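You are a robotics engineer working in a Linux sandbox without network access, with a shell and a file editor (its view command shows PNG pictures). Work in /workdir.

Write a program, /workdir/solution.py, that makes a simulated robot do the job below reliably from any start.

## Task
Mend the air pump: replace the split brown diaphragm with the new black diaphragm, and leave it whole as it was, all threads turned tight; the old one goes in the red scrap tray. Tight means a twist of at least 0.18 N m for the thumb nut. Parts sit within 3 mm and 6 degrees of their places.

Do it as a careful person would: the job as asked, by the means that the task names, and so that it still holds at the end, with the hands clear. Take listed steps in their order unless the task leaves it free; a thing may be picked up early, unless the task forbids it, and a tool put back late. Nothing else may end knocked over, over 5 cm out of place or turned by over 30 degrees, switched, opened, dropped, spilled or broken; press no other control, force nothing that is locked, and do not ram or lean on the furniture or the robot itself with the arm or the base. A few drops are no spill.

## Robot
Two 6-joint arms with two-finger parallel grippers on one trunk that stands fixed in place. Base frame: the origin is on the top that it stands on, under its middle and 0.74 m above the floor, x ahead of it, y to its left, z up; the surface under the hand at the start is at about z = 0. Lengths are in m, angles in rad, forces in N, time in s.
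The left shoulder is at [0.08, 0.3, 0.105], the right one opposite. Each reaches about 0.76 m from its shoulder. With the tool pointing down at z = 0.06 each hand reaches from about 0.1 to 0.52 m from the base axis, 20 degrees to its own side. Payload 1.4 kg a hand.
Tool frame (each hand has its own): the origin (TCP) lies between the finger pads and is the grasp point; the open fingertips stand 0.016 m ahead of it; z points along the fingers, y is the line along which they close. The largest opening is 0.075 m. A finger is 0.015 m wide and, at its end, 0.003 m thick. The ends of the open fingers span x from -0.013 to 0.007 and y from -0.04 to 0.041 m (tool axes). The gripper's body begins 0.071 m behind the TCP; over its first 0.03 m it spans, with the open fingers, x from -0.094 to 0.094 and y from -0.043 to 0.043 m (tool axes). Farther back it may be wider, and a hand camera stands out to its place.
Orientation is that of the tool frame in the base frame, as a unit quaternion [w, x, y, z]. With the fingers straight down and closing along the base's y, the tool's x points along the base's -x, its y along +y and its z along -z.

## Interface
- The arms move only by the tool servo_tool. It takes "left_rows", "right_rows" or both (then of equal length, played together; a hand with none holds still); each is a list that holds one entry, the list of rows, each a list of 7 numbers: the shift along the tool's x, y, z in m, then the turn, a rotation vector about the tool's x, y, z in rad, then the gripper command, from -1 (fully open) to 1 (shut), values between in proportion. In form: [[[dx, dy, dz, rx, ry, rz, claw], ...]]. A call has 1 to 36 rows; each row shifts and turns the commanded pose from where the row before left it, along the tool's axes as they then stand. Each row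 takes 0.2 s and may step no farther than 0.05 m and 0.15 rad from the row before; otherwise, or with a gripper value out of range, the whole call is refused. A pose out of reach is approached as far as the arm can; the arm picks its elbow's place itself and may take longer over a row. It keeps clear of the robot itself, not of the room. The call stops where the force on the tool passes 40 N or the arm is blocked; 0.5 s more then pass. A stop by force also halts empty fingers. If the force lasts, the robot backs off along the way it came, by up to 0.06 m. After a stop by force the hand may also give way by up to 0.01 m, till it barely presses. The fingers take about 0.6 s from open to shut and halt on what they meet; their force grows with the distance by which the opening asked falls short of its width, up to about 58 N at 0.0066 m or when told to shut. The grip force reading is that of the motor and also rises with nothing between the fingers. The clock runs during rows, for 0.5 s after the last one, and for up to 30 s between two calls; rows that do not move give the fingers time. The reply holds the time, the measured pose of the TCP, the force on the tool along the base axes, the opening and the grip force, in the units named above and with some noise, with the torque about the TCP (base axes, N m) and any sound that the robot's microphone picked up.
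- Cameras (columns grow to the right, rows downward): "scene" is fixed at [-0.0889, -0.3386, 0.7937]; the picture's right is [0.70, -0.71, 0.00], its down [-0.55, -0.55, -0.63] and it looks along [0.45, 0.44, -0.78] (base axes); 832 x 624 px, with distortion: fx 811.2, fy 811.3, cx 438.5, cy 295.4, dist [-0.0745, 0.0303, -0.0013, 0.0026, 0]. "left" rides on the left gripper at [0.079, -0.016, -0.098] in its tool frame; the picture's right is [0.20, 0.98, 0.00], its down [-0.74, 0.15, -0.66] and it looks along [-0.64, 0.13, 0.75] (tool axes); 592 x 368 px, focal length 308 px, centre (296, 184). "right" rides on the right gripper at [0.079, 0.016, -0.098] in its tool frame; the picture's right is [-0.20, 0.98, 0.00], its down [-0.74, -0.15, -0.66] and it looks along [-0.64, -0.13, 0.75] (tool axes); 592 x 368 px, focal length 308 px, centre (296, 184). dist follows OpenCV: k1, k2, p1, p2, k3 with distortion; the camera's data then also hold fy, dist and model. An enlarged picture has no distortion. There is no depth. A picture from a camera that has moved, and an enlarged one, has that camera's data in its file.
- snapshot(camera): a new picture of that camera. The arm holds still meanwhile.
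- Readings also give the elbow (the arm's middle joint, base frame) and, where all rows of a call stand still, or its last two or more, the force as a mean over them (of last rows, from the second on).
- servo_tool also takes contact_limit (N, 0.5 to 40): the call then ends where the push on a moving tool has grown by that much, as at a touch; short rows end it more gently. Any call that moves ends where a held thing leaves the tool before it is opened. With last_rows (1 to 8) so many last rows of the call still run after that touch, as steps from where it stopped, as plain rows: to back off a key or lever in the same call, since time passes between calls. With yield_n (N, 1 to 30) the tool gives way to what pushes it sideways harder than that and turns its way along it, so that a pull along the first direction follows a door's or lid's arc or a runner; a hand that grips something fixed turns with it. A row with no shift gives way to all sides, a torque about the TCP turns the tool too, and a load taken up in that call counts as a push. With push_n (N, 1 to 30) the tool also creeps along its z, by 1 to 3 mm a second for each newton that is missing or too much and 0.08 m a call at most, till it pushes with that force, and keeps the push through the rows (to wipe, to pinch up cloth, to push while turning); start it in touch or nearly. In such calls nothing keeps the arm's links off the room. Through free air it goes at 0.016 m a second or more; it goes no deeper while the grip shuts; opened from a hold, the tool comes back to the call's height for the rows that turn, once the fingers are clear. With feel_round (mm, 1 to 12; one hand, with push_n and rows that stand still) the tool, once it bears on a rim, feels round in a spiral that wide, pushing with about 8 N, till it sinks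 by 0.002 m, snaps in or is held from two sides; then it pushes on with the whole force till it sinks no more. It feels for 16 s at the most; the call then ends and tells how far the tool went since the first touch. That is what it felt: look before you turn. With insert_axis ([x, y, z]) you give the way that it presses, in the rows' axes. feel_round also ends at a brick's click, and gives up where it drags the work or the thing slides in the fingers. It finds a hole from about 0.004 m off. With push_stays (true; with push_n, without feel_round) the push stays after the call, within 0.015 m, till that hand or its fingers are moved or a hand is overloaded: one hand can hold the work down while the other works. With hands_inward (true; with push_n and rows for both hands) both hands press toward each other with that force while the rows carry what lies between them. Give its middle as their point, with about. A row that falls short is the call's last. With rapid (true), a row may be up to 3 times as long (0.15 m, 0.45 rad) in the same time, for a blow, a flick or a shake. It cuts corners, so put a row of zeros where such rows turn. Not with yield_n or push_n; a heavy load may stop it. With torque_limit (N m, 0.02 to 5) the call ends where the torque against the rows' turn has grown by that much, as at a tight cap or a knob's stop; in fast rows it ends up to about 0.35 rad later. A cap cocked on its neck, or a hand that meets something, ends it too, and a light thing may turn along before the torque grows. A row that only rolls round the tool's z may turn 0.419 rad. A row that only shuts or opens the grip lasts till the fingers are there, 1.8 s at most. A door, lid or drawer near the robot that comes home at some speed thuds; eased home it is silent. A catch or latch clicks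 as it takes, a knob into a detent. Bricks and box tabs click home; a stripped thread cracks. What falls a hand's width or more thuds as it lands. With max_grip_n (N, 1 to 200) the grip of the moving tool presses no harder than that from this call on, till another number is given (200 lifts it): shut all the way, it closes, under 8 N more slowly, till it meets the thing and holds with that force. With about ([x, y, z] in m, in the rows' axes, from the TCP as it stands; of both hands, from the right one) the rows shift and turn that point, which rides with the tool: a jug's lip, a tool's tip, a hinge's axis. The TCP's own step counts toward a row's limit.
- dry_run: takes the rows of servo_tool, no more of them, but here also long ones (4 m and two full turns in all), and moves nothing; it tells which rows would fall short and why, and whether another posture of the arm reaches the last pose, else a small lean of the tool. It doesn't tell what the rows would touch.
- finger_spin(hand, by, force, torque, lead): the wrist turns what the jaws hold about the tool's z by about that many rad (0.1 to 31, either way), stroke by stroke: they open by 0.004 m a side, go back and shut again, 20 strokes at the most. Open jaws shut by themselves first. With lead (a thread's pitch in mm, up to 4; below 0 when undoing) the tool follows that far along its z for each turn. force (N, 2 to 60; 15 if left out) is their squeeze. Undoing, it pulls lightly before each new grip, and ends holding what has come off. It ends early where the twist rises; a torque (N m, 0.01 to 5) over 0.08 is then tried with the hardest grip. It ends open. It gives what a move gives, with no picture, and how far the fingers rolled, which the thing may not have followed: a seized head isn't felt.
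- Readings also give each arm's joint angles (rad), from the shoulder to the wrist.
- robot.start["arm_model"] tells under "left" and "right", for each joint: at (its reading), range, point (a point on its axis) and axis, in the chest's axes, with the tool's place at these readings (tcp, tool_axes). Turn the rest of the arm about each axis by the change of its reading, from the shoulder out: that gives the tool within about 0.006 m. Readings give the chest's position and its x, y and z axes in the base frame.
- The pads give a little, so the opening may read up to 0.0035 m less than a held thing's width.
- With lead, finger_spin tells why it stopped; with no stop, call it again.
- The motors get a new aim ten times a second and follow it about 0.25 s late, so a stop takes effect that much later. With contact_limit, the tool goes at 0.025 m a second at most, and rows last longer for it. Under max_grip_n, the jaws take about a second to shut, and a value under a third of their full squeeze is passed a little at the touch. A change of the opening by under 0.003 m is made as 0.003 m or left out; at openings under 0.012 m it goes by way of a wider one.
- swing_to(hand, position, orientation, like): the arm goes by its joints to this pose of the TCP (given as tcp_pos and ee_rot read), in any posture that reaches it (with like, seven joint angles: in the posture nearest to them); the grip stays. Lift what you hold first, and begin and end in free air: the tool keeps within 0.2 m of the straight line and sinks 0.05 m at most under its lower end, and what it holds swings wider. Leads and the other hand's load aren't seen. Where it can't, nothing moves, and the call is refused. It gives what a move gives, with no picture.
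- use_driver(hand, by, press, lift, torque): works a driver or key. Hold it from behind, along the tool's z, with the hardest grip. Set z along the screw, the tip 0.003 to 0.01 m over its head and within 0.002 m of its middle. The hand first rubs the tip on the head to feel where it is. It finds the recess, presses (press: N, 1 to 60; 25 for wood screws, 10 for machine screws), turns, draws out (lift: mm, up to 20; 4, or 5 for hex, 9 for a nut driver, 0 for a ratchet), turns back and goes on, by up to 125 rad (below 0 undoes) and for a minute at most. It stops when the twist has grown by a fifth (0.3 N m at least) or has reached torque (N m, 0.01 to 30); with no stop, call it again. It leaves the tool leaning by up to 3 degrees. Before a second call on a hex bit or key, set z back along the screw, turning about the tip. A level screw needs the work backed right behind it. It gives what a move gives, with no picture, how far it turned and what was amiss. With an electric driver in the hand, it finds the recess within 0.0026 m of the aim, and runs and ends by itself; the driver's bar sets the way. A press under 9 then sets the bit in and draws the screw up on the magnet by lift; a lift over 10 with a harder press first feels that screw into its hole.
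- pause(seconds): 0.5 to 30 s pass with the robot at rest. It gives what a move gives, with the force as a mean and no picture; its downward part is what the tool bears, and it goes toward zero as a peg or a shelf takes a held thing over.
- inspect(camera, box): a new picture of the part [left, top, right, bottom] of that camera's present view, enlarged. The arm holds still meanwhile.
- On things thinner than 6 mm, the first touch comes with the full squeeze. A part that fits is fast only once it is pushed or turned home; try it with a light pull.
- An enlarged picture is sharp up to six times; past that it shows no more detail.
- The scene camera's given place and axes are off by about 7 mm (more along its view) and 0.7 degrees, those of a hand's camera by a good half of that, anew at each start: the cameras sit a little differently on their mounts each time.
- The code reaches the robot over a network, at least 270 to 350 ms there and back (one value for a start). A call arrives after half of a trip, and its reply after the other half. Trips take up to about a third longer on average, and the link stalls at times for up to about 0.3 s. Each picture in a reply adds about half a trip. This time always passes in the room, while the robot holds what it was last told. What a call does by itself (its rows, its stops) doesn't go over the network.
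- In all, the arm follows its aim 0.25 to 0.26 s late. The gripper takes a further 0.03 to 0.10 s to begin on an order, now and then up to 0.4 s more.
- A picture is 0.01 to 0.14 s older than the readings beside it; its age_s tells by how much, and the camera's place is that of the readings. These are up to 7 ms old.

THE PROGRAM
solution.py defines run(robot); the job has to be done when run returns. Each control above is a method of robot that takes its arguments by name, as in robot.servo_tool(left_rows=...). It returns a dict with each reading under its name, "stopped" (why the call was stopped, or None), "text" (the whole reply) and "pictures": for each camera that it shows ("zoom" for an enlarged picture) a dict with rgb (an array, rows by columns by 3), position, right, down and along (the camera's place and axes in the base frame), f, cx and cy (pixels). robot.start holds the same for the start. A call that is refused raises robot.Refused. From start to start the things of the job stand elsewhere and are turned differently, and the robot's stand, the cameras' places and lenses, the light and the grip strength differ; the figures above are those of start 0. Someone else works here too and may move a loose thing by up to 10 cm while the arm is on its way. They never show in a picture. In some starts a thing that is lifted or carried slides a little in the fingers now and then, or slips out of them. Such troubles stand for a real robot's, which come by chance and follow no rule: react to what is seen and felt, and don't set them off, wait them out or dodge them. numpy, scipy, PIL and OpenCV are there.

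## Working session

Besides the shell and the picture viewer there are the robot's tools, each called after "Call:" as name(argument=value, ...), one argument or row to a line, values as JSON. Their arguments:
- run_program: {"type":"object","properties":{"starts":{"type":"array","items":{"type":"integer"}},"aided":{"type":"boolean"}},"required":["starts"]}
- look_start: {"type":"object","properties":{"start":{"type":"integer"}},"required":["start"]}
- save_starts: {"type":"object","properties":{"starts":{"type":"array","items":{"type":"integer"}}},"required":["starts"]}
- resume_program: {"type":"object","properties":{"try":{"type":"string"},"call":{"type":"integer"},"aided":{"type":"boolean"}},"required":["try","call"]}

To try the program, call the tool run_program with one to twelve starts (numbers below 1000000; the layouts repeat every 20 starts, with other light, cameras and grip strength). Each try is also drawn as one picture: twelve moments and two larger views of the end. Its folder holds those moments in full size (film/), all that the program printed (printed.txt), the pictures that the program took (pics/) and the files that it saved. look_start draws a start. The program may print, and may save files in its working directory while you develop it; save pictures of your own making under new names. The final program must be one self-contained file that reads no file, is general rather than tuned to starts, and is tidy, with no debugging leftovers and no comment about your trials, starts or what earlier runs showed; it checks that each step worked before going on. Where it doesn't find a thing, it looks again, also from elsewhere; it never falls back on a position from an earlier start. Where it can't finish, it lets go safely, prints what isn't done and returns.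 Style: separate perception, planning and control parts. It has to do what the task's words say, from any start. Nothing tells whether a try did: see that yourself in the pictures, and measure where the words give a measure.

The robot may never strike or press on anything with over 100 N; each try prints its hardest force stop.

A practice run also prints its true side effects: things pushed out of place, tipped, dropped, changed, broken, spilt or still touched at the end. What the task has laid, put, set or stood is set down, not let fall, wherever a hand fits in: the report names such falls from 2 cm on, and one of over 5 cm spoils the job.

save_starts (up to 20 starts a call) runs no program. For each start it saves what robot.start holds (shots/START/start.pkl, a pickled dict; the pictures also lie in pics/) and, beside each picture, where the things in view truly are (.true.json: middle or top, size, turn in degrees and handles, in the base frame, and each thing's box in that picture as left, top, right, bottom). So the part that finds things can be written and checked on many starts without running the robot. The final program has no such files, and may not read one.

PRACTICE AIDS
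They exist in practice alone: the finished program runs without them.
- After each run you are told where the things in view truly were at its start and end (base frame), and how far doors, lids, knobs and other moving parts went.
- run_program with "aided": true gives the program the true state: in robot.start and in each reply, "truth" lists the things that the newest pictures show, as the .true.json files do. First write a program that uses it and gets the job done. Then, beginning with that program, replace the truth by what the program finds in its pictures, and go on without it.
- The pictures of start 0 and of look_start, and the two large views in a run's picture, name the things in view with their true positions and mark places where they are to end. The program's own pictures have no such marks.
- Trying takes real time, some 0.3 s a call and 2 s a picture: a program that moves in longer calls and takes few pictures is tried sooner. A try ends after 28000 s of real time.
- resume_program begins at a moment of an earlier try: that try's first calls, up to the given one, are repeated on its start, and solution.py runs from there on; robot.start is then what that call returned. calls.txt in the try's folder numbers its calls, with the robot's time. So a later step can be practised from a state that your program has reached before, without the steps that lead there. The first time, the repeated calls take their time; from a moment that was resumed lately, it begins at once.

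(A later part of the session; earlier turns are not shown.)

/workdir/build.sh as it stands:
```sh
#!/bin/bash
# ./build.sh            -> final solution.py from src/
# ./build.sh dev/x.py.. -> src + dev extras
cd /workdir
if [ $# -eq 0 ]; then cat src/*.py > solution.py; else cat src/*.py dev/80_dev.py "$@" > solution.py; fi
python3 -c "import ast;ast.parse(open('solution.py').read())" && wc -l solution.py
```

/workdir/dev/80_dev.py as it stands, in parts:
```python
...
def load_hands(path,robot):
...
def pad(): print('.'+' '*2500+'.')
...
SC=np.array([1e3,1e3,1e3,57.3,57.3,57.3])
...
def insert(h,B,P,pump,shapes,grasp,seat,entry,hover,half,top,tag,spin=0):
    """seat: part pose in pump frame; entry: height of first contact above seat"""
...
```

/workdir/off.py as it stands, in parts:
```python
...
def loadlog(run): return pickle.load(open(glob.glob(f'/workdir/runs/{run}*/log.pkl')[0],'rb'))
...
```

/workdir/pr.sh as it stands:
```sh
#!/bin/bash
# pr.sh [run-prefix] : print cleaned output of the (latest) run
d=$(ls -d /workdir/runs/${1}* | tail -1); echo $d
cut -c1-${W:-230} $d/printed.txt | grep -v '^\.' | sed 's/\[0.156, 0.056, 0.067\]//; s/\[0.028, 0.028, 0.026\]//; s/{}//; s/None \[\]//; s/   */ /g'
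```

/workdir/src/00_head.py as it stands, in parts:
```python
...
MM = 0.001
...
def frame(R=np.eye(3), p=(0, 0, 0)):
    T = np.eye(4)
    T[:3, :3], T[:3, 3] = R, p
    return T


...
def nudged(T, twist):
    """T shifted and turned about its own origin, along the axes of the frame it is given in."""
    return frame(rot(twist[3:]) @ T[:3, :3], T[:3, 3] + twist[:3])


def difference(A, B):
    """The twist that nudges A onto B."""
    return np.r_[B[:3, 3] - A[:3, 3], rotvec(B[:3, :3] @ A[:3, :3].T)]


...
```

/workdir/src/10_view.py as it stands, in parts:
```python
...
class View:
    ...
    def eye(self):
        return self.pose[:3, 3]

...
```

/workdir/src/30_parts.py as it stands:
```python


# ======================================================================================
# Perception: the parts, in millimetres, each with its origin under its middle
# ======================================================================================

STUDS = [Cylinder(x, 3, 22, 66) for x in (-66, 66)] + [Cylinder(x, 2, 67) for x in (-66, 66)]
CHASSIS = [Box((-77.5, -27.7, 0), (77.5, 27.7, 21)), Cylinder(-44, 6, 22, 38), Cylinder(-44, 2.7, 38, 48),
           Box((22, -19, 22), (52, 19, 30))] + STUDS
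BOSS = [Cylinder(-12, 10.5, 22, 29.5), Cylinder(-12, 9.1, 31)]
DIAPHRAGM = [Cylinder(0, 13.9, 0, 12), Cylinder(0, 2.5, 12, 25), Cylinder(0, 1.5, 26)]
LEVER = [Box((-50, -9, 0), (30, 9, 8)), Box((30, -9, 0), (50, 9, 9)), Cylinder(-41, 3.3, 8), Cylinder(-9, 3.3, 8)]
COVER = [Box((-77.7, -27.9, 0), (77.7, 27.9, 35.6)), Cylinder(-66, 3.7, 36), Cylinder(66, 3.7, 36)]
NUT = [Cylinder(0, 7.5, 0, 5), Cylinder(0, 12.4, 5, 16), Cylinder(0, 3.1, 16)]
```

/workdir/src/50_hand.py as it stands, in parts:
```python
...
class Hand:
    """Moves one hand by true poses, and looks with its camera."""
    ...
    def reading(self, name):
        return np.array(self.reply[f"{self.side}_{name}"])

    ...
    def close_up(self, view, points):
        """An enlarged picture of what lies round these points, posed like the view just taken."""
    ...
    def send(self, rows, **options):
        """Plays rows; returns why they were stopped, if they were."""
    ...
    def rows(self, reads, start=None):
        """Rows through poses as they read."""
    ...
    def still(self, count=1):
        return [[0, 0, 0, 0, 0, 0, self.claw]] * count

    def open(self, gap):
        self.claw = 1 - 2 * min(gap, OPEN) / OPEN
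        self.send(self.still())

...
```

Call:
resume_program(
  try="021_start4",
  call=370,
  aided=true,
)

```text
start 4: the program ran to its end; ended at 744 s after 67 calls; force stops 0; side effects: none; picture: runs/023_start4/film.png
truly, at the start (base frame, m): air pump chassis middle [0.281, 0.032, 0.043], turned -105.0 degrees; air pump cover middle [0.281, 0.032, 0.049], turned -105.0 degrees; new black diaphragm middle [0.191, 0.235, 0.022], turned -74.0 degrees; thumb nut middle [0.298, 0.095, 0.075], turned -105.0 degrees; thumb nut middle [0.264, -0.032, 0.075], turned -105.0 degrees; scrap top [0.238, -0.127, 0.013], turned -93.0 degrees; grey project board middle [0.309, 0.085, 0.005], turned -93.0 degrees; red scrap tray middle [0.238, -0.127, 0.02], turned -93.0 degrees; air pump leaflet middle [0.583, 0.093, 0.133], turned -90.0 degrees; orange towel middle [0.389, 0.569, 0.022], its own corners [[0.479, 0.58, 0.003], [0.396, 0.669, 0.003], [0.305, 0.68, 0.022], [0.308, 0.441, 0.005]], 30% lying open; cream laundry basket middle [0.54, -0.635, 0.045], turned 90.0 degrees; teal t-shirt middle [0.544, -0.658, 0.046], its own corners (two of the hem, then the upper outer ends) [[0.662, -0.655, 0.007], [0.533, -0.676, 0.005], [0.63, -0.528, 0.006], [0.622, -0.722, 0.005]], the middle of its top edge [0.428, -0.627, 0.007], 13% lying open
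truly, at the end (base frame, m): air pump chassis middle [0.281, 0.032, 0.043], turned -106.0 degrees; magnet arm middle [0.282, 0.034, 0.052], turned -106.0 degrees; air pump cover middle [0.401, 0.17, 0.027], turned -90.0 degrees; new black diaphragm middle [0.284, 0.044, 0.044], turned -97.0 degrees; thumb nut middle [0.331, 0.209, 0.017], turned 88.0 degrees; thumb nut middle [0.332, 0.279, 0.017], turned 116.0 degrees; split brown diaphragm middle [0.242, -0.133, 0.026], turned -81.0 degrees; scrap top [0.238, -0.127, 0.013], turned -93.0 degrees; grey project board middle [0.309, 0.084, 0.005], turned -93.0 degrees; red scrap tray middle [0.238, -0.127, 0.02], turned -93.0 degrees; air pump leaflet middle [0.583, 0.093, 0.133], turned -90.0 degrees; folded teal t-shirt middle [0.146, -0.664, 0.009], turned -91.0 degrees; folded teal t-shirt middle [0.129, -0.669, 0.029], turned -89.0 degrees; cream laundry basket middle [0.54, -0.635, 0.045], turned 90.0 degrees; teal t-shirt middle [0.544, -0.658, 0.046], its own corners (two of the hem, then the upper outer ends) [[0.662, -0.655, 0.007], [0.533, -0.676, 0.005], [0.63, -0.528, 0.006], [0.622, -0.722, 0.005]], the middle of its top edge [0.428, -0.627, 0.007], 13% lying open
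                                                                                                                                                                                                                                                                                                                                                                                                                                                                                                                                                                                                                                                                                                                                                                                                                                                                                                                                                                                                                                                                                                                                                                                                                                                                                                                                                                                                                                                                                                                                                                                                                                                                                                                                                                                                                                                                                                                                                                                                                                                                                                                                                                                                                                                                                                                                                                                                                                                                                                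                                                                                                  .
```

```bash
cd /workdir; ./pr.sh
```

```text
/workdir/runs/023_start4
 look dia0 True [284. 45.2 73.1] [-97.8 0.2 0.2] innov [ 0.65 0.18 -0.19 0.05 -0.13 -0.09]
 held [-0.03 -0.03 -3.33 -0.28 -0.74 -0. ] 0.49 [0.15 0.07 0.23 0.23 0.34 0. ]
 pump [-0.11 -0.24 0. -0. -0. 0.05] 0.81 682 [0.05 0.03 0. 0. 0. 0.05]
 OFF [-0.84 0.22 19.79 -0.05 -0.5 0.05]
 look dia1 True [285. 44.8 70.7] [-97.8 0.4 0.2] innov [ 0.9 0.48 0.13 0.04 -0.21 0.03]
 held [-0.01 0.02 -0.09 0. -0.04 -0. ] 0.42 [0.24 0.16 0.37 0.17 0.54 0. ]
 pump [-0.03 -0.02 -0. 0. 0. -0.02] 0.76 336 [0.11 0.1 0. 0. 0. 0.11]
 OFF [-0.62 1.3 17.33 -0.03 -0.42 0.1 ]
 look dia2 True [286.3 45.2 66. ] [-97.6 0.6 0.7] innov [ 1.3 1.28 -0.19 0.09 -0.22 0.12]
 held [ 0. 0.04 0.06 -0. 0. 0. ] 0.41 [0.24 0.16 0.38 0.17 0.54 0. ]
 pump [-0.08 -0.02 -0. 0. 0. -0.02] 0.79 340 [0.11 0.09 0. 0. 0. 0.1 ]
 OFF [-1.27 2.73 12.66 0.45 -0.21 0.25]
 pre [-0.33 -0.76 8.73 0.25 0.24 0.04]
 pre [ 0.38 0.13 9.02 -0.14 0.13 0.04]
 in [-0.46 0.14 6.63 -0.14 0.13 0.04] [ 2.3 -2.8 1.7] []
 in [ 0.36 -0.44 5.84 -0.06 0.05 0.04] [ 1. -1. 0.] []
 air pump chassis [0.281, 0.032, 0.043] -106.0 0 [0.009, 0.076] 
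 new black diaphragm [0.284, 0.044, 0.049] -97.0 1 [0.036, 0.063] 
F3 678.0 [282.6 42.9 55.1] [-98. 0.7 0.1] F [ 0.6 -0.5 1.6] M [-0.06 0.01 -0.01] gap 27.0 30.7 
F5 679.9 [282.4 42.7 54.6] [-98. 0.6 -0. ] F [ 1.2 -0.3 5.2] M [-0.06 0.1 -0.01] gap 27.0 31.0 
F7 681.5 [282.1 42.8 54.3] [-98. 0.6 -0. ] F [0.4 0.6 6.3] M [-0.04 0.04 0.01] gap 27.0 30.9 
F9 683.2 [281.9 42.8 54.1] [-98. 0.5 0.1] F [ 1.6 -0.6 10.4] M [-0.02 0.05 0.02] gap 27.0 31.0 
F12 684.8 [281.7 42.2 53.8] [-98.2 0.3 0.2] F [ 0.1 -0.1 12. ] M [-0.08 0.05 0. ] gap 27.0 30.1 
F15 686.5 [281.9 42.8 52.7] [-98.2 0.3 0.1] F [ 0.9 -0.2 14.5] M [-0.06 0.05 0.01] gap 27.0 31.2 None ['heard: snap']
 air pump chassis [0.281, 0.032, 0.043] -106.0 0 [0.009, 0.076] 
 new black diaphragm [0.284, 0.044, 0.044] -97.0 0 [0.031, 0.057] 
F18 688.7 [281.8 42.9 52.4] [-98.4 0.2 0.3] F [ 0.8 0.3 18.8] M [ 0. 0.02 -0.01] gap 27.0 30.6 
F21 690.4 [281.9 43. 52.1] [-98.4 0.2 0.3] F [ 0.5 1.2 19.1] M [ 0.01 -0.03 0.02] gap 27.0 30.5 
F25 692.3 [281.9 43. 47.4] [-98.8 0.2 -0. ] F [-0.2 0.2 21.4] M [ 0. -0.1 0.01] gap 27.0 30.6 
 air pump chassis [0.281, 0.032, 0.042] -106.0 0 [0.009, 0.076] 
 new black diaphragm [0.284, 0.044, 0.044] -97.0 0 [0.031, 0.057] 
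relaxed 696.7 [283. 43.6 49.1] [-98.7 -0. 0.5] F [ 0.7 -1.1 1.7] M [0.03 0.05 0.01] gap 27.0 30.8 
 look seated True [283.7 44.1 48.9] [-98.8 0.2 0.8] innov [ 0.69 0.57 -0.16 0.16 -0.3 -0.15]
 look new on True [283.6 44.3 94.1] [-99. 0.8 0.2] innov [ 0.35 -0.4 -0.54 0.07 -0.22 -0.09]
 air pump chassis [0.281, 0.032, 0.043] -106.0 0 [0.009, 0.076] 
 new black diaphragm [0.284, 0.044, 0.044] -97.0 0 [0.031, 0.057] 
 look lever True [269.9 196.7 109. ] [-89.8 0. 0.3] innov [ 0.82 0.08 -0.5 0.18 -0.29 0.06]
lever [267.81 197.23 9. ] -89.3484705616664 0.8532839123062104
 look lever mid True [268.8 183.4 47.7] [-89.4 -0. 0.3] innov [ 1.25 1.27 -0.22 0.37 0.06 0.1 ]
shut 713.4 [268.2 180.9 26.1] [-89.3 -0.1 -0.1] F [-1.7 3.4 -0.3] M [ 0.05 -0.04 0.03] gap 17.4 16.3 
 look lever gripped True [269.3 181.7 26. ] [-89.3 -0.1 0. ] innov [ 1.09 0.81 -0.12 0.07 -0.15 -0.02]
 look lever held True [267.2 183.1 113.2] [-89.4 0.1 -0.1] innov [ 0.78 -0.21 -0.38 0.09 -0.34 -0.01]
CHECKPOINT lever 414
 look lev0 True [279.3 20.8 85.8] [-105.5 0.1 -0.1] innov [ 0.39 0.28 -0.03 0.03 -0.11 -0.09]
 held [-0.93 0.77 1.77 0.4 1.26 0.18] 0.85 [0.23 0.08 0.35 0.46 0.36 0.13]
 pump [ 0.29 0.17 -0. -0. -0. -0.07] 0.83 383 [0.18 0.06 0. 0. 0. 0.1 ]
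 OFF [-1.73 1.26 23.58 0.23 1.39 0.1 ]
 look lev1 True [279.5 21.5 80.1] [-105.4 -1. -0.1] innov [ 0.7 0.64 -0.62 0.1 -0.28 -0.06]
 held [-0.03 -0.02 -0.02 0.01 0.07 -0.02] 0.91 [0.21 0.1 0.33 0.17 0.4 0.19]
 pump [-0.07 -0.06 -0. -0. -0. 0.04] 0.81 163 [0.37 0.11 0. 0. 0. 0.17]
 OFF [-2.2 1.28 17.52 0.3 0.35 0.15]
 look lev2 True [280. 20.8 76.6] [-105.4 -1.2 0.1] innov [ 1.66 0.89 -0.11 0.08 -0.24 0.16]
 held [-0. -0.01 0.08 0.01 -0.07 -0.03] 0.91 [0.21 0.1 0.33 0.17 0.4 0.19]
 pump [ 0.04 -0.01 -0. -0. -0. 0.01] 0.83 167 [0.35 0.1 0. 0. 0. 0.17]
 OFF [-1.61 1.92 14.09 0.49 0.12 0.16]
 pre [-0.51 0.47 13.46 0.25 -0.27 -0.17]
 pre [-0.29 -1.17 12.4 0.02 0.19 -0.26]
 pre [-0.94 0.05 10.6 -0.24 0.23 0.32]
 in [ 1.07 -0.93 8.66 -0.06 0.1 -0.1 ] [ 3. -5.2 0.6] []
 in [ 0.66 -0.71 7.36 -0.22 0.07 0.15] [-2.4 3.8 -0.1] []
 air pump chassis [0.281, 0.032, 0.043] -106.0 0 [0.009, 0.076] 
 magnet arm [0.282, 0.034, 0.057] -105.0 1 [0.1, 0.018, 0.01] [0.052, 0.063] 
 new black diaphragm [0.284, 0.044, 0.044] -97.0 0 [0.031, 0.057] 
lever down 739.0 [277.7 19.6 64.2] [-105.4 -1.3 -0.4] F [ 0.7 -1.2 3.1] M [ 0.04 -0.03 0.01] gap 17.4 16.6 
 look lever down True [278.1 20. 64.1] [-105.5 -1.2 -0.3] innov [ 0.47 0.46 -0.06 0.09 -0.1 -0.13]
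 look lever on True [279.2 18.8 107.7] [-105.6 -1.2 -0.4] innov [ 1.02 0.06 -0.39 0.04 -0.22 -0.08]
 air pump chassis [0.281, 0.032, 0.043] -106.0 0 [0.009, 0.076] 
 magnet arm [0.282, 0.034, 0.052] -106.0 1 [0.1, 0.018, 0.01] [0.046, 0.058] 
 new black diaphragm [0.284, 0.044, 0.044] -97.0 0 [0.031, 0.057] 
CHECKPOINT leveron 437
```

```bash
cd /workdir
cat > t22.py <<'EOF'
exec(open('off.py').read())
d=pickle.load(open('runs/023_start4/leveron.ck','rb')); gm=d['left']['given']
def read(r,s='left'):
    w,x,y,z=r[s+'_ee_rot']; return frame(Rotation.from_quat([x,y,z,w]).as_matrix(),r[s+'_tcp_pos'])
D=np.array([difference(np.eye(4),inv(read(e['reply']))@e['given']@inv(gm))*SC for r in('021','023') for e in loadlog(r) if e['side']=='left' and not e['tag'].endswith('z')])
print(D.mean(0),D.std(0)); print(D[-8:]); print(d['left']['reply']['left_ee_rot'],d['left']['reply']['left_tcp_pos'],d['left']['reply']['left_joint angles'])
EOF
python3 t22.py
cat > dev/e12.py <<'EOF'
def run(robot):
    robot,(L,R),more=load_hands('/workdir/runs/023_start4/leveron.ck',robot); rec=[]
    aim=L.read
    def to(d,n=1,still=0,tag=''):
        nonlocal aim
        new=nudged(aim,np.r_[np.array(d)*MM,0,0,0]); L.send(L.rows([nudged(aim,np.r_[np.array(d)*MM*(k+1)/n,0,0,0]) for k in range(n)],aim)+L.still(still)); aim=new
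        rec.append((tag,aim,L.read,L.force,L.reading('wrist_torque'),L.reading('joint angles'))); print(tag,d,difference(aim,L.read)*SC,L.force)
    for i in range(5): to([0,0,0],tag='still')
    for i in range(3): to([0,0,0],still=8,tag='long')
    for ax in range(3):
        for s in[1]*4+[-1]*8+[1]*4: to(np.eye(3)[ax]*s*.7,tag='step')
    for i in range(3):
        to([0,0,12],3,tag='up'); to([0,0,-12],12,tag='down slow'); to([0,0,0],still=4,tag='wait')
    pickle.dump(rec,open('rec.pkl','wb')); pad()
EOF
./build.sh dev/e12.py
```

```text
[ 0.63  0.66  0.15 -0.16  0.1   0.  ] [0.23 0.36 0.2  0.06 0.05 0.05]
[[ 0.69  1.03  0.05 -0.08  0.23 -0.01]
 [ 1.04  1.21  0.22 -0.18  0.08 -0.06]
 [ 0.33  1.04  0.15 -0.21  0.13 -0.09]
 [ 0.6   0.74  0.12 -0.12  0.05 -0.01]
 [ 0.69  0.67  0.51 -0.2   0.16  0.04]
 [ 0.58  0.76  0.24 -0.2   0.13 -0.  ]
 [ 0.86  0.67  0.28 -0.1   0.05  0.02]
 [ 0.71  0.96  0.12 -0.22  0.11  0.02]]
[-0.015, 0.796, 0.605, -0.007] [0.2848, 0.0258, 0.1095] [0.972, 0.456, 0.0, 1.326, 1.389, 1.555, -0.871]
902 solution.py
```

Call:
resume_program(
  try="023_start4",
  call=437,
)

```text
start 4: the program ran to its end; ended at 830 s after 65 calls; force stops 0; side effects: none; picture: runs/024_start4/film.png
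truly, at the start (base frame, m): air pump chassis middle [0.281, 0.032, 0.043], turned -105.0 degrees; air pump cover middle [0.281, 0.032, 0.049], turned -105.0 degrees; new black diaphragm middle [0.191, 0.235, 0.022], turned -74.0 degrees; thumb nut middle [0.298, 0.095, 0.075], turned -105.0 degrees; thumb nut middle [0.264, -0.032, 0.075], turned -105.0 degrees; scrap top [0.238, -0.127, 0.013], turned -93.0 degrees; grey project board middle [0.309, 0.085, 0.005], turned -93.0 degrees; red scrap tray middle [0.238, -0.127, 0.02], turned -93.0 degrees; air pump leaflet middle [0.583, 0.093, 0.133], turned -90.0 degrees; orange towel middle [0.389, 0.569, 0.022], its own corners [[0.479, 0.58, 0.003], [0.396, 0.669, 0.003], [0.305, 0.68, 0.022], [0.308, 0.441, 0.005]], 30% lying open; cream laundry basket middle [0.54, -0.635, 0.045], turned 90.0 degrees; teal t-shirt middle [0.544, -0.658, 0.046], its own corners (two of the hem, then the upper outer ends) [[0.662, -0.655, 0.007], [0.533, -0.676, 0.005], [0.63, -0.528, 0.006], [0.622, -0.722, 0.005]], the middle of its top edge [0.428, -0.627, 0.007], 13% lying open
truly, at the end (base frame, m): air pump chassis middle [0.281, 0.032, 0.043], turned -106.0 degrees; air pump cover middle [0.401, 0.17, 0.027], turned -90.0 degrees; new black diaphragm middle [0.284, 0.044, 0.044], turned -97.0 degrees; thumb nut middle [0.331, 0.209, 0.017], turned 88.0 degrees; thumb nut middle [0.332, 0.279, 0.017], turned 116.0 degrees; split brown diaphragm middle [0.242, -0.133, 0.026], turned -81.0 degrees; scrap top [0.238, -0.127, 0.013], turned -93.0 degrees; grey project board middle [0.309, 0.084, 0.005], turned -93.0 degrees; red scrap tray middle [0.238, -0.127, 0.02], turned -93.0 degrees; air pump leaflet middle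 [0.583, 0.093, 0.133], turned -90.0 degrees; folded teal t-shirt middle [0.146, -0.664, 0.009], turned -91.0 degrees; folded teal t-shirt middle [0.129, -0.669, 0.029], turned -89.0 degrees; cream laundry basket middle [0.54, -0.635, 0.045], turned 90.0 degrees; teal t-shirt middle [0.544, -0.658, 0.046], its own corners (two of the hem, then the upper outer ends) [[0.662, -0.655, 0.007], [0.533, -0.676, 0.005], [0.63, -0.528, 0.006], [0.622, -0.722, 0.005]], the middle of its top edge [0.428, -0.627, 0.007], 13% lying open
                                                                                                                                                                                                                                                                                                                                                                                                                                                                                                                                                                                                                                                                                                                                                                                                                                                                                                                                                                                                                                                                                                                                                                                                                                                                                                                                                                                                                                                                                                                                                                                                                                                                                                                                                                                                                                                                                                                                             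                                                                                                                                                                                                                                                                                                                                                                                                                                                                                                                                                                                                                                                     .
```

```bash
cd /workdir; ./pr.sh
```

```text
/workdir/runs/024_start4
still [0, 0, 0] [0.2 0.1 0. 0. 0. 0. ] [-0.2 0. -0.4]
still [0, 0, 0] [0.2 0.1 0. 0. 0. 0. ] [ 0.1 -0.3 0.3]
still [0, 0, 0] [0.3 0.1 0.1 0. 0. 0. ] [ 0.5 -0.1 -0.6]
still [0, 0, 0] [0.3 0. 0.1 0. 0. 0. ] [ 0.8 -0.5 -1.2]
still [0, 0, 0] [0.3 0. 0.1 0. 0. 0. ] [-0.4 -0.4 -0.2]
long [0, 0, 0] [ 0.3 0. 0.2 -0.09 -0.07 0. ] [ 0.1 -0.8 -0.9]
long [0, 0, 0] [ 0.4 0. 0.3 -0.09 -0.07 -0.09] [-0.7 -0.6 -0.3]
long [0, 0, 0] [ 0.4 0. 0.4 -0.09 -0.07 -0.09] [ 0. 0.1 -0.8]
step [0.7 0. 0. ] [ 0.5 0.6 1.4 -0.09 -0.07 0. ] [-2.6 2.4 -1.9]
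step [0.7 0. 0. ] [-0.6 0.1 1.7 -0.09 -0.07 -0.09] [-0.8 -0.1 -0.6]
step [0.7 0. 0. ] [-0.1 -0.7 3. -0.36 -0.28 0. ] [-1.1 -0.4 -0.7]
step [0.7 0. 0. ] [ 0. -0.3 2.7 -0.36 -0.28 0. ] [ 0.2 -0.5 0.1]
step [-0.7 -0. -0. ] [ 0.7 -0.3 2.7 -0.36 -0.28 0. ] [-1.2 1.2 -0.3]
step [-0.7 -0. -0. ] [ 0.5 -0.6 2.5 -0.28 -0.21 -0.16] [-2.9 5.2 -3.3]
step [-0.7 -0. -0. ] [ 1.5 -0.3 2.7 -0.36 -0.28 0. ] [ 1.2 -0.1 0.7]
step [-0.7 -0. -0. ] [ 1.6 -0.3 2.6 -0.35 -0.12 -0.16] [ 1.2 -0.7 0.2]
step [-0.7 -0. -0. ] [ 1.5 -0.1 2.5 -0.28 -0.21 -0.16] [ 1.6 -1.6 -0.1]
step [-0.7 -0. -0. ] [ 1. 0.5 2.4 -0.53 -0.25 -0.15] [ 3.5 -4. 1.2]
step [-0.7 -0. -0. ] [ 1. 0.4 2.6 -0.37 -0.28 -0.16] [ 1. -2.4 1. ]
step [-0.7 -0. -0. ] [ 1.5 0.4 2.1 -0.37 -0.28 -0.32] [ 1.6 -1.9 1. ]
step [0.7 0. 0. ] [ 1. 0.5 2.1 -0.35 -0.12 -0.16] [ 1.1 -0.4 1.1]
step [0.7 0. 0. ] [ 0.6 0.7 2.1 -0.35 -0.12 -0.16] [-0.3 0.2 0.2]
step [0.7 0. 0. ] [ 0.3 1.2 2.2 -0.34 -0.12 0. ] [-1.7 3.4 -2.3]
step [0.7 0. 0. ] [-0.4 0.4 3. -0.46 -0.35 0. ] [-0.7 -0.1 -0.1]
step [0. 0.7 0. ] [ 0.3 0. 2.8 -0.46 -0.35 0. ] [-0.3 1.4 0.7]
step [0. 0.7 0. ] [ 0.1 -0.8 2.8 -0.46 -0.35 0. ] [-0.5 -1.8 -0.4]
step [0. 0.7 0. ] [ 0.5 -0.5 2. -0.36 -0.28 0. ] [ 0.1 -2.1 0.6]
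step [0. 0.7 0. ] [ 0.5 -1.2 2. -0.34 -0.12 0. ] [ 0.6 -1.8 0.4]
step [-0. -0.7 -0. ] [ 0.5 -0.4 2. -0.34 -0.12 0. ] [ 1.8 -1.4 1. ]
step [-0. -0.7 -0. ] [ 0.3 0.1 2. -0.34 -0.12 0. ] [-0.6 -1.4 -0.1]
step [-0. -0.7 -0. ] [ 0.3 0.8 2. -0.34 -0.12 0. ] [-0.1 -0.2 0.7]
step [-0. -0.7 -0. ] [ 0.1 0.7 2.6 -0.46 -0.35 -0.16] [ 0. 2.4 -0.7]
step [-0. -0.7 -0. ] [ 0.8 0.3 4.3 -0.8 -0.46 -0.15] [-0.8 1.5 0.2]
step [-0. -0.7 -0. ] [ 0.8 1. 4.3 -0.8 -0.46 -0.15] [-0.4 1.2 -1.1]
step [-0. -0.7 -0. ] [ 1.1 0.6 4.4 -0.8 -0.46 -0.15] [-0.9 1.8 -0.2]
step [-0. -0.7 -0. ] [ 0.7 0.5 4.3 -0.8 -0.46 -0.24] [-3.1 6.3 -2.6]
step [0. 0.7 0. ] [ 1.5 -0.1 4.4 -0.8 -0.46 -0.15] [ 2. -1.3 -0.6]
step [0. 0.7 0. ] [ 1.4 -0.8 4.3 -0.8 -0.46 -0.15] [0.5 0.2 0.3]
step [0. 0.7 0. ] [ 1.1 -0.3 3.2 -0.46 -0.35 -0.16] [ 1.3 -0.6 1.7]
step [0. 0.7 0. ] [ 0.8 -0.8 2.6 -0.53 -0.25 -0.15] [ 1.5 -0.7 1.3]
step [0. 0. 0.7] [ 1.1 -0.5 1.8 -0.53 -0.25 -0.15] [ 0.4 -1. 0.6]
step [0. 0. 0.7] [ 0.8 -0.3 1.5 -0.37 -0.28 -0.16] [ 0.7 -0.6 -0.3]
step [0. 0. 0.7] [ 0.1 -0.7 1.7 -0.35 -0.11 -0.25] [ 3.8 -4.2 1.4]
step [0. 0. 0.7] [ 0.8 -0.3 1.6 -0.53 -0.25 -0.15] [ 0.3 1.1 -0.5]
step [-0. -0. -0.7] [ 0.9 -0.3 2.3 -0.53 -0.25 -0.15] [-0.8 0.1 -0.5]
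step [-0. -0. -0.7] [ 0.7 0. 2.4 -0.53 -0.25 -0.15] [ 0.7 -0.9 -0.1]
step [-0. -0. -0.7] [ 0.7 0. 3.1 -0.53 -0.25 -0.15] [ 1.3 -1.8 0. ]
step [-0. -0. -0.7] [ 0.4 -0.2 2.8 -0.53 -0.25 -0.25] [-0.6 -0.7 0.3]
step [-0. -0. -0.7] [ 0.5 -0.1 3.5 -0.53 -0.25 -0.15] [ 0.3 -1.5 0.5]
step [-0. -0. -0.7] [ 0.7 0.2 2.6 -0.53 -0.25 -0.15] [ 1. -1.3 1.4]
step [-0. -0. -0.7] [ 0.3 -0.3 3.1 -0.53 -0.25 -0.15] [ 0.6 -1.5 -0.1]
step [-0. -0. -0.7] [ 0.6 -0.3 3.8 -0.46 -0.35 -0.16] [ 0.3 -0.9 0.6]
step [0. 0. 0.7] [ 0.6 -0.3 3. -0.46 -0.35 -0.16] [ 0.6 -1.5 0.9]
step [0. 0. 0.7] [ 0. -0.4 2.6 -0.53 -0.25 -0.32] [-1.1 2.1 -1.1]
step [0. 0. 0.7] [ 0.7 -0.1 1.4 -0.53 -0.25 -0.15] [ 0.4 -1.1 -0.6]
step [0. 0. 0.7] [ 0.5 0.7 1.3 -0.35 -0.12 -0.16] [-0.6 0. -0.9]
up [0, 0, 12] [ 0.6 0.3 1.8 -0.62 -0.32 -0.15] [-0.1 1.5 -1.2]
down slow [0, 0, -12] [ 0.6 -0.1 3.7 -0.44 -0.19 -0.16] [ 1. -0.6 0.5]
wait [0, 0, 0] [ 0.6 -0.1 3.7 -0.44 -0.19 -0.16] [ 0.6 -0.4 0.4]
up [0, 0, 12] [ 0.5 0.1 2.5 -0.62 -0.32 -0.15] [-0.9 1.8 -0.9]
down slow [0, 0, -12] [ 0.6 0. 2.9 -0.53 -0.25 -0.15] [ 1.6 -0.8 -0.1]
wait [0, 0, 0] [ 0.6 0. 2.9 -0.53 -0.25 -0.15] [ 0.6 -1.3 0.9]
up [0, 0, 12] [ 0.7 -0.2 3.4 -0.71 -0.39 -0.15] [-0.7 0.5 -0.3]
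down slow [0, 0, -12] [ 0.6 0.1 3.8 -0.62 -0.32 -0.15] [ 0.6 -0.8 1.1]
wait [0, 0, 0] [ 0.6 0.1 3.8 -0.62 -0.32 -0.15] [ 1.1 -1. 0.7]
```

```bash
cd /workdir; ls -la . src dev; wc -l src/* dev/*
```

```text
.:
total 244
drwxr-xr-x 10 agent agent  4096 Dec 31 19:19 .
drwxr-xr-x 22 root  root   4096 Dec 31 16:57 ..
-rwxr-xr-x  1 agent agent   311 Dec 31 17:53 build.sh
drwxr-xr-x  2 agent agent  4096 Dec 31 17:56 ck
drwxr-xr-x  2 agent agent  4096 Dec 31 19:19 dev
-rw-r--r--  1 agent agent   690 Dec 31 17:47 exp.py
-rw-r--r--  1 agent agent  1778 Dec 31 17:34 kin.py
-rw-r--r--  1 agent agent   786 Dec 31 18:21 lg.py
-rw-r--r--  1 agent agent  1968 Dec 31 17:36 lib0.py
-rw-r--r--  1 agent agent  1891 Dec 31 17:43 lib1.py
-rw-r--r--  1 agent agent   625 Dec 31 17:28 mg.py
-rw-r--r--  1 agent agent   370 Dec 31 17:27 mont.py
-rw-r--r--  1 agent agent  2845 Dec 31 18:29 off.py
drwxr-xr-x  2 agent agent  4096 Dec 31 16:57 pics
-rwxr-xr-x  1 agent agent   275 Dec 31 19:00 pr.sh
-rw-r--r--  1 agent agent  1108 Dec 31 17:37 rect.py
drwxr-xr-x 27 agent agent  4096 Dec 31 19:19 runs
drwxr-xr-x 22 agent agent  4096 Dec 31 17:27 shots
-rw-r--r--  1 agent agent 44242 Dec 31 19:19 solution.py
drwxr-xr-x  2 agent agent  4096 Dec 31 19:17 src
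drwxr-xr-x  3 agent agent  4096 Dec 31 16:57 start0
-rw-r--r--  1 agent agent   415 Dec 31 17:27 summ.py
-rw-r--r--  1 agent agent  1018 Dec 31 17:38 t1.py
-rw-r--r--  1 agent agent   928 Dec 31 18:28 t10.py
-rw-r--r--  1 agent agent   655 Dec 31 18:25 t11.py
-rw-r--r--  1 agent agent  2804 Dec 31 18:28 t12.py
-rw-r--r--  1 agent agent  1821 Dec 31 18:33 t13.py
-rw-r--r--  1 agent agent   521 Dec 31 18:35 t14.py
-rw-r--r--  1 agent agent  2730 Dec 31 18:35 t15.py
-rw-r--r--  1 agent agent   748 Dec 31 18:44 t16.py
-rw-r--r--  1 agent agent   989 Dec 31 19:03 t17.py
-rw-r--r--  1 agent agent   942 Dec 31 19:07 t18.py
-rw-r--r--  1 agent agent   381 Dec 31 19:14 t19.py
-rw-r--r--  1 agent agent   695 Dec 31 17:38 t2.py
-rw-r--r--  1 agent agent  1357 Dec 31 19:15 t20.py
-rw-r--r--  1 agent agent  2168 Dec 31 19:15 t21.py
-rw-r--r--  1 agent agent   560 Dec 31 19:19 t22.py
-rw-r--r--  1 agent agent  1328 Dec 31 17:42 t3.py
-rw-r--r--  1 agent agent   832 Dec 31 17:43 t4.py
-rw-r--r--  1 agent agent  2203 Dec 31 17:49 t5.py
-rw-r--r--  1 agent agent   806 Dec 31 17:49 t6.py
-rw-r--r--  1 agent agent   823 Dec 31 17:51 t7.py
-rw-r--r--  1 agent agent  1256 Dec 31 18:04 t8.py
-rw-r--r--  1 agent agent  1055 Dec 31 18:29 t9.py
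drwxr-xr-x  2 agent agent  4096 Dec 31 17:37 v
-rw-r--r--  1 agent agent  4777 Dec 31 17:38 vis0.py
-rw-r--r--  1 agent agent  4760 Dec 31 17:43 vis1.py

dev:
total 64
drwxr-xr-x  2 agent agent 4096 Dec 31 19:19 .
drwxr-xr-x 10 agent agent 4096 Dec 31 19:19 ..
-rw-r--r--  1 agent agent 6069 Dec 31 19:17 80_dev.py
-rw-r--r--  1 agent agent  985 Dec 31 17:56 e1.py
-rw-r--r--  1 agent agent 1514 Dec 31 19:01 e10.py
-rw-r--r--  1 agent agent 2000 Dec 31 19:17 e11.py
-rw-r--r--  1 agent agent  846 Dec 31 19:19 e12.py
-rw-r--r--  1 agent agent 1682 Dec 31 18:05 e2.py
-rw-r--r--  1 agent agent 1573 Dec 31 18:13 e3.py
-rw-r--r--  1 agent agent 1578 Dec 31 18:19 e4.py
-rw-r--r--  1 agent agent  979 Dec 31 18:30 e5.py
-rw-r--r--  1 agent agent  845 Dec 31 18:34 e6.py
-rw-r--r--  1 agent agent 2254 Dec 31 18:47 e7.py
-rw-r--r--  1 agent agent 1891 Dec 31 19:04 e8.py
-rw-r--r--  1 agent agent  729 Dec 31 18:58 e9.py

src:
total 60
drwxr-xr-x  2 agent agent 4096 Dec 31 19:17 .
drwxr-xr-x 10 agent agent 4096 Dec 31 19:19 ..
-rw-r--r--  1 agent agent 2439 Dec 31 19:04 00_head.py
-rw-r--r--  1 agent agent 9985 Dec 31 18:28 10_view.py
-rw-r--r--  1 agent agent 6715 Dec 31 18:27 20_shapes.py
-rw-r--r--  1 agent agent 2075 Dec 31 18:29 25_fingers.py
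-rw-r--r--  1 agent agent  958 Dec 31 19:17 30_parts.py
-rw-r--r--  1 agent agent 5612 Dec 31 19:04 40_kin.py
-rw-r--r--  1 agent agent 2902 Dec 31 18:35 42_clear.py
-rw-r--r--  1 agent agent 6641 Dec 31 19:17 50_hand.py
   94 src/00_head.py
  188 src/10_view.py
  136 src/20_shapes.py
   42 src/25_fingers.py
   14 src/30_parts.py
  116 src/40_kin.py
   58 src/42_clear.py
  153 src/50_hand.py
   87 dev/80_dev.py
   22 dev/e1.py
   27 dev/e10.py
   26 dev/e11.py
   14 dev/e12.py
   27 dev/e2.py
   22 dev/e3.py
   25 dev/e4.py
   14 dev/e5.py
    9 dev/e6.py
   31 dev/e7.py
   21 dev/e8.py
   17 dev/e9.py
 1143 total
```

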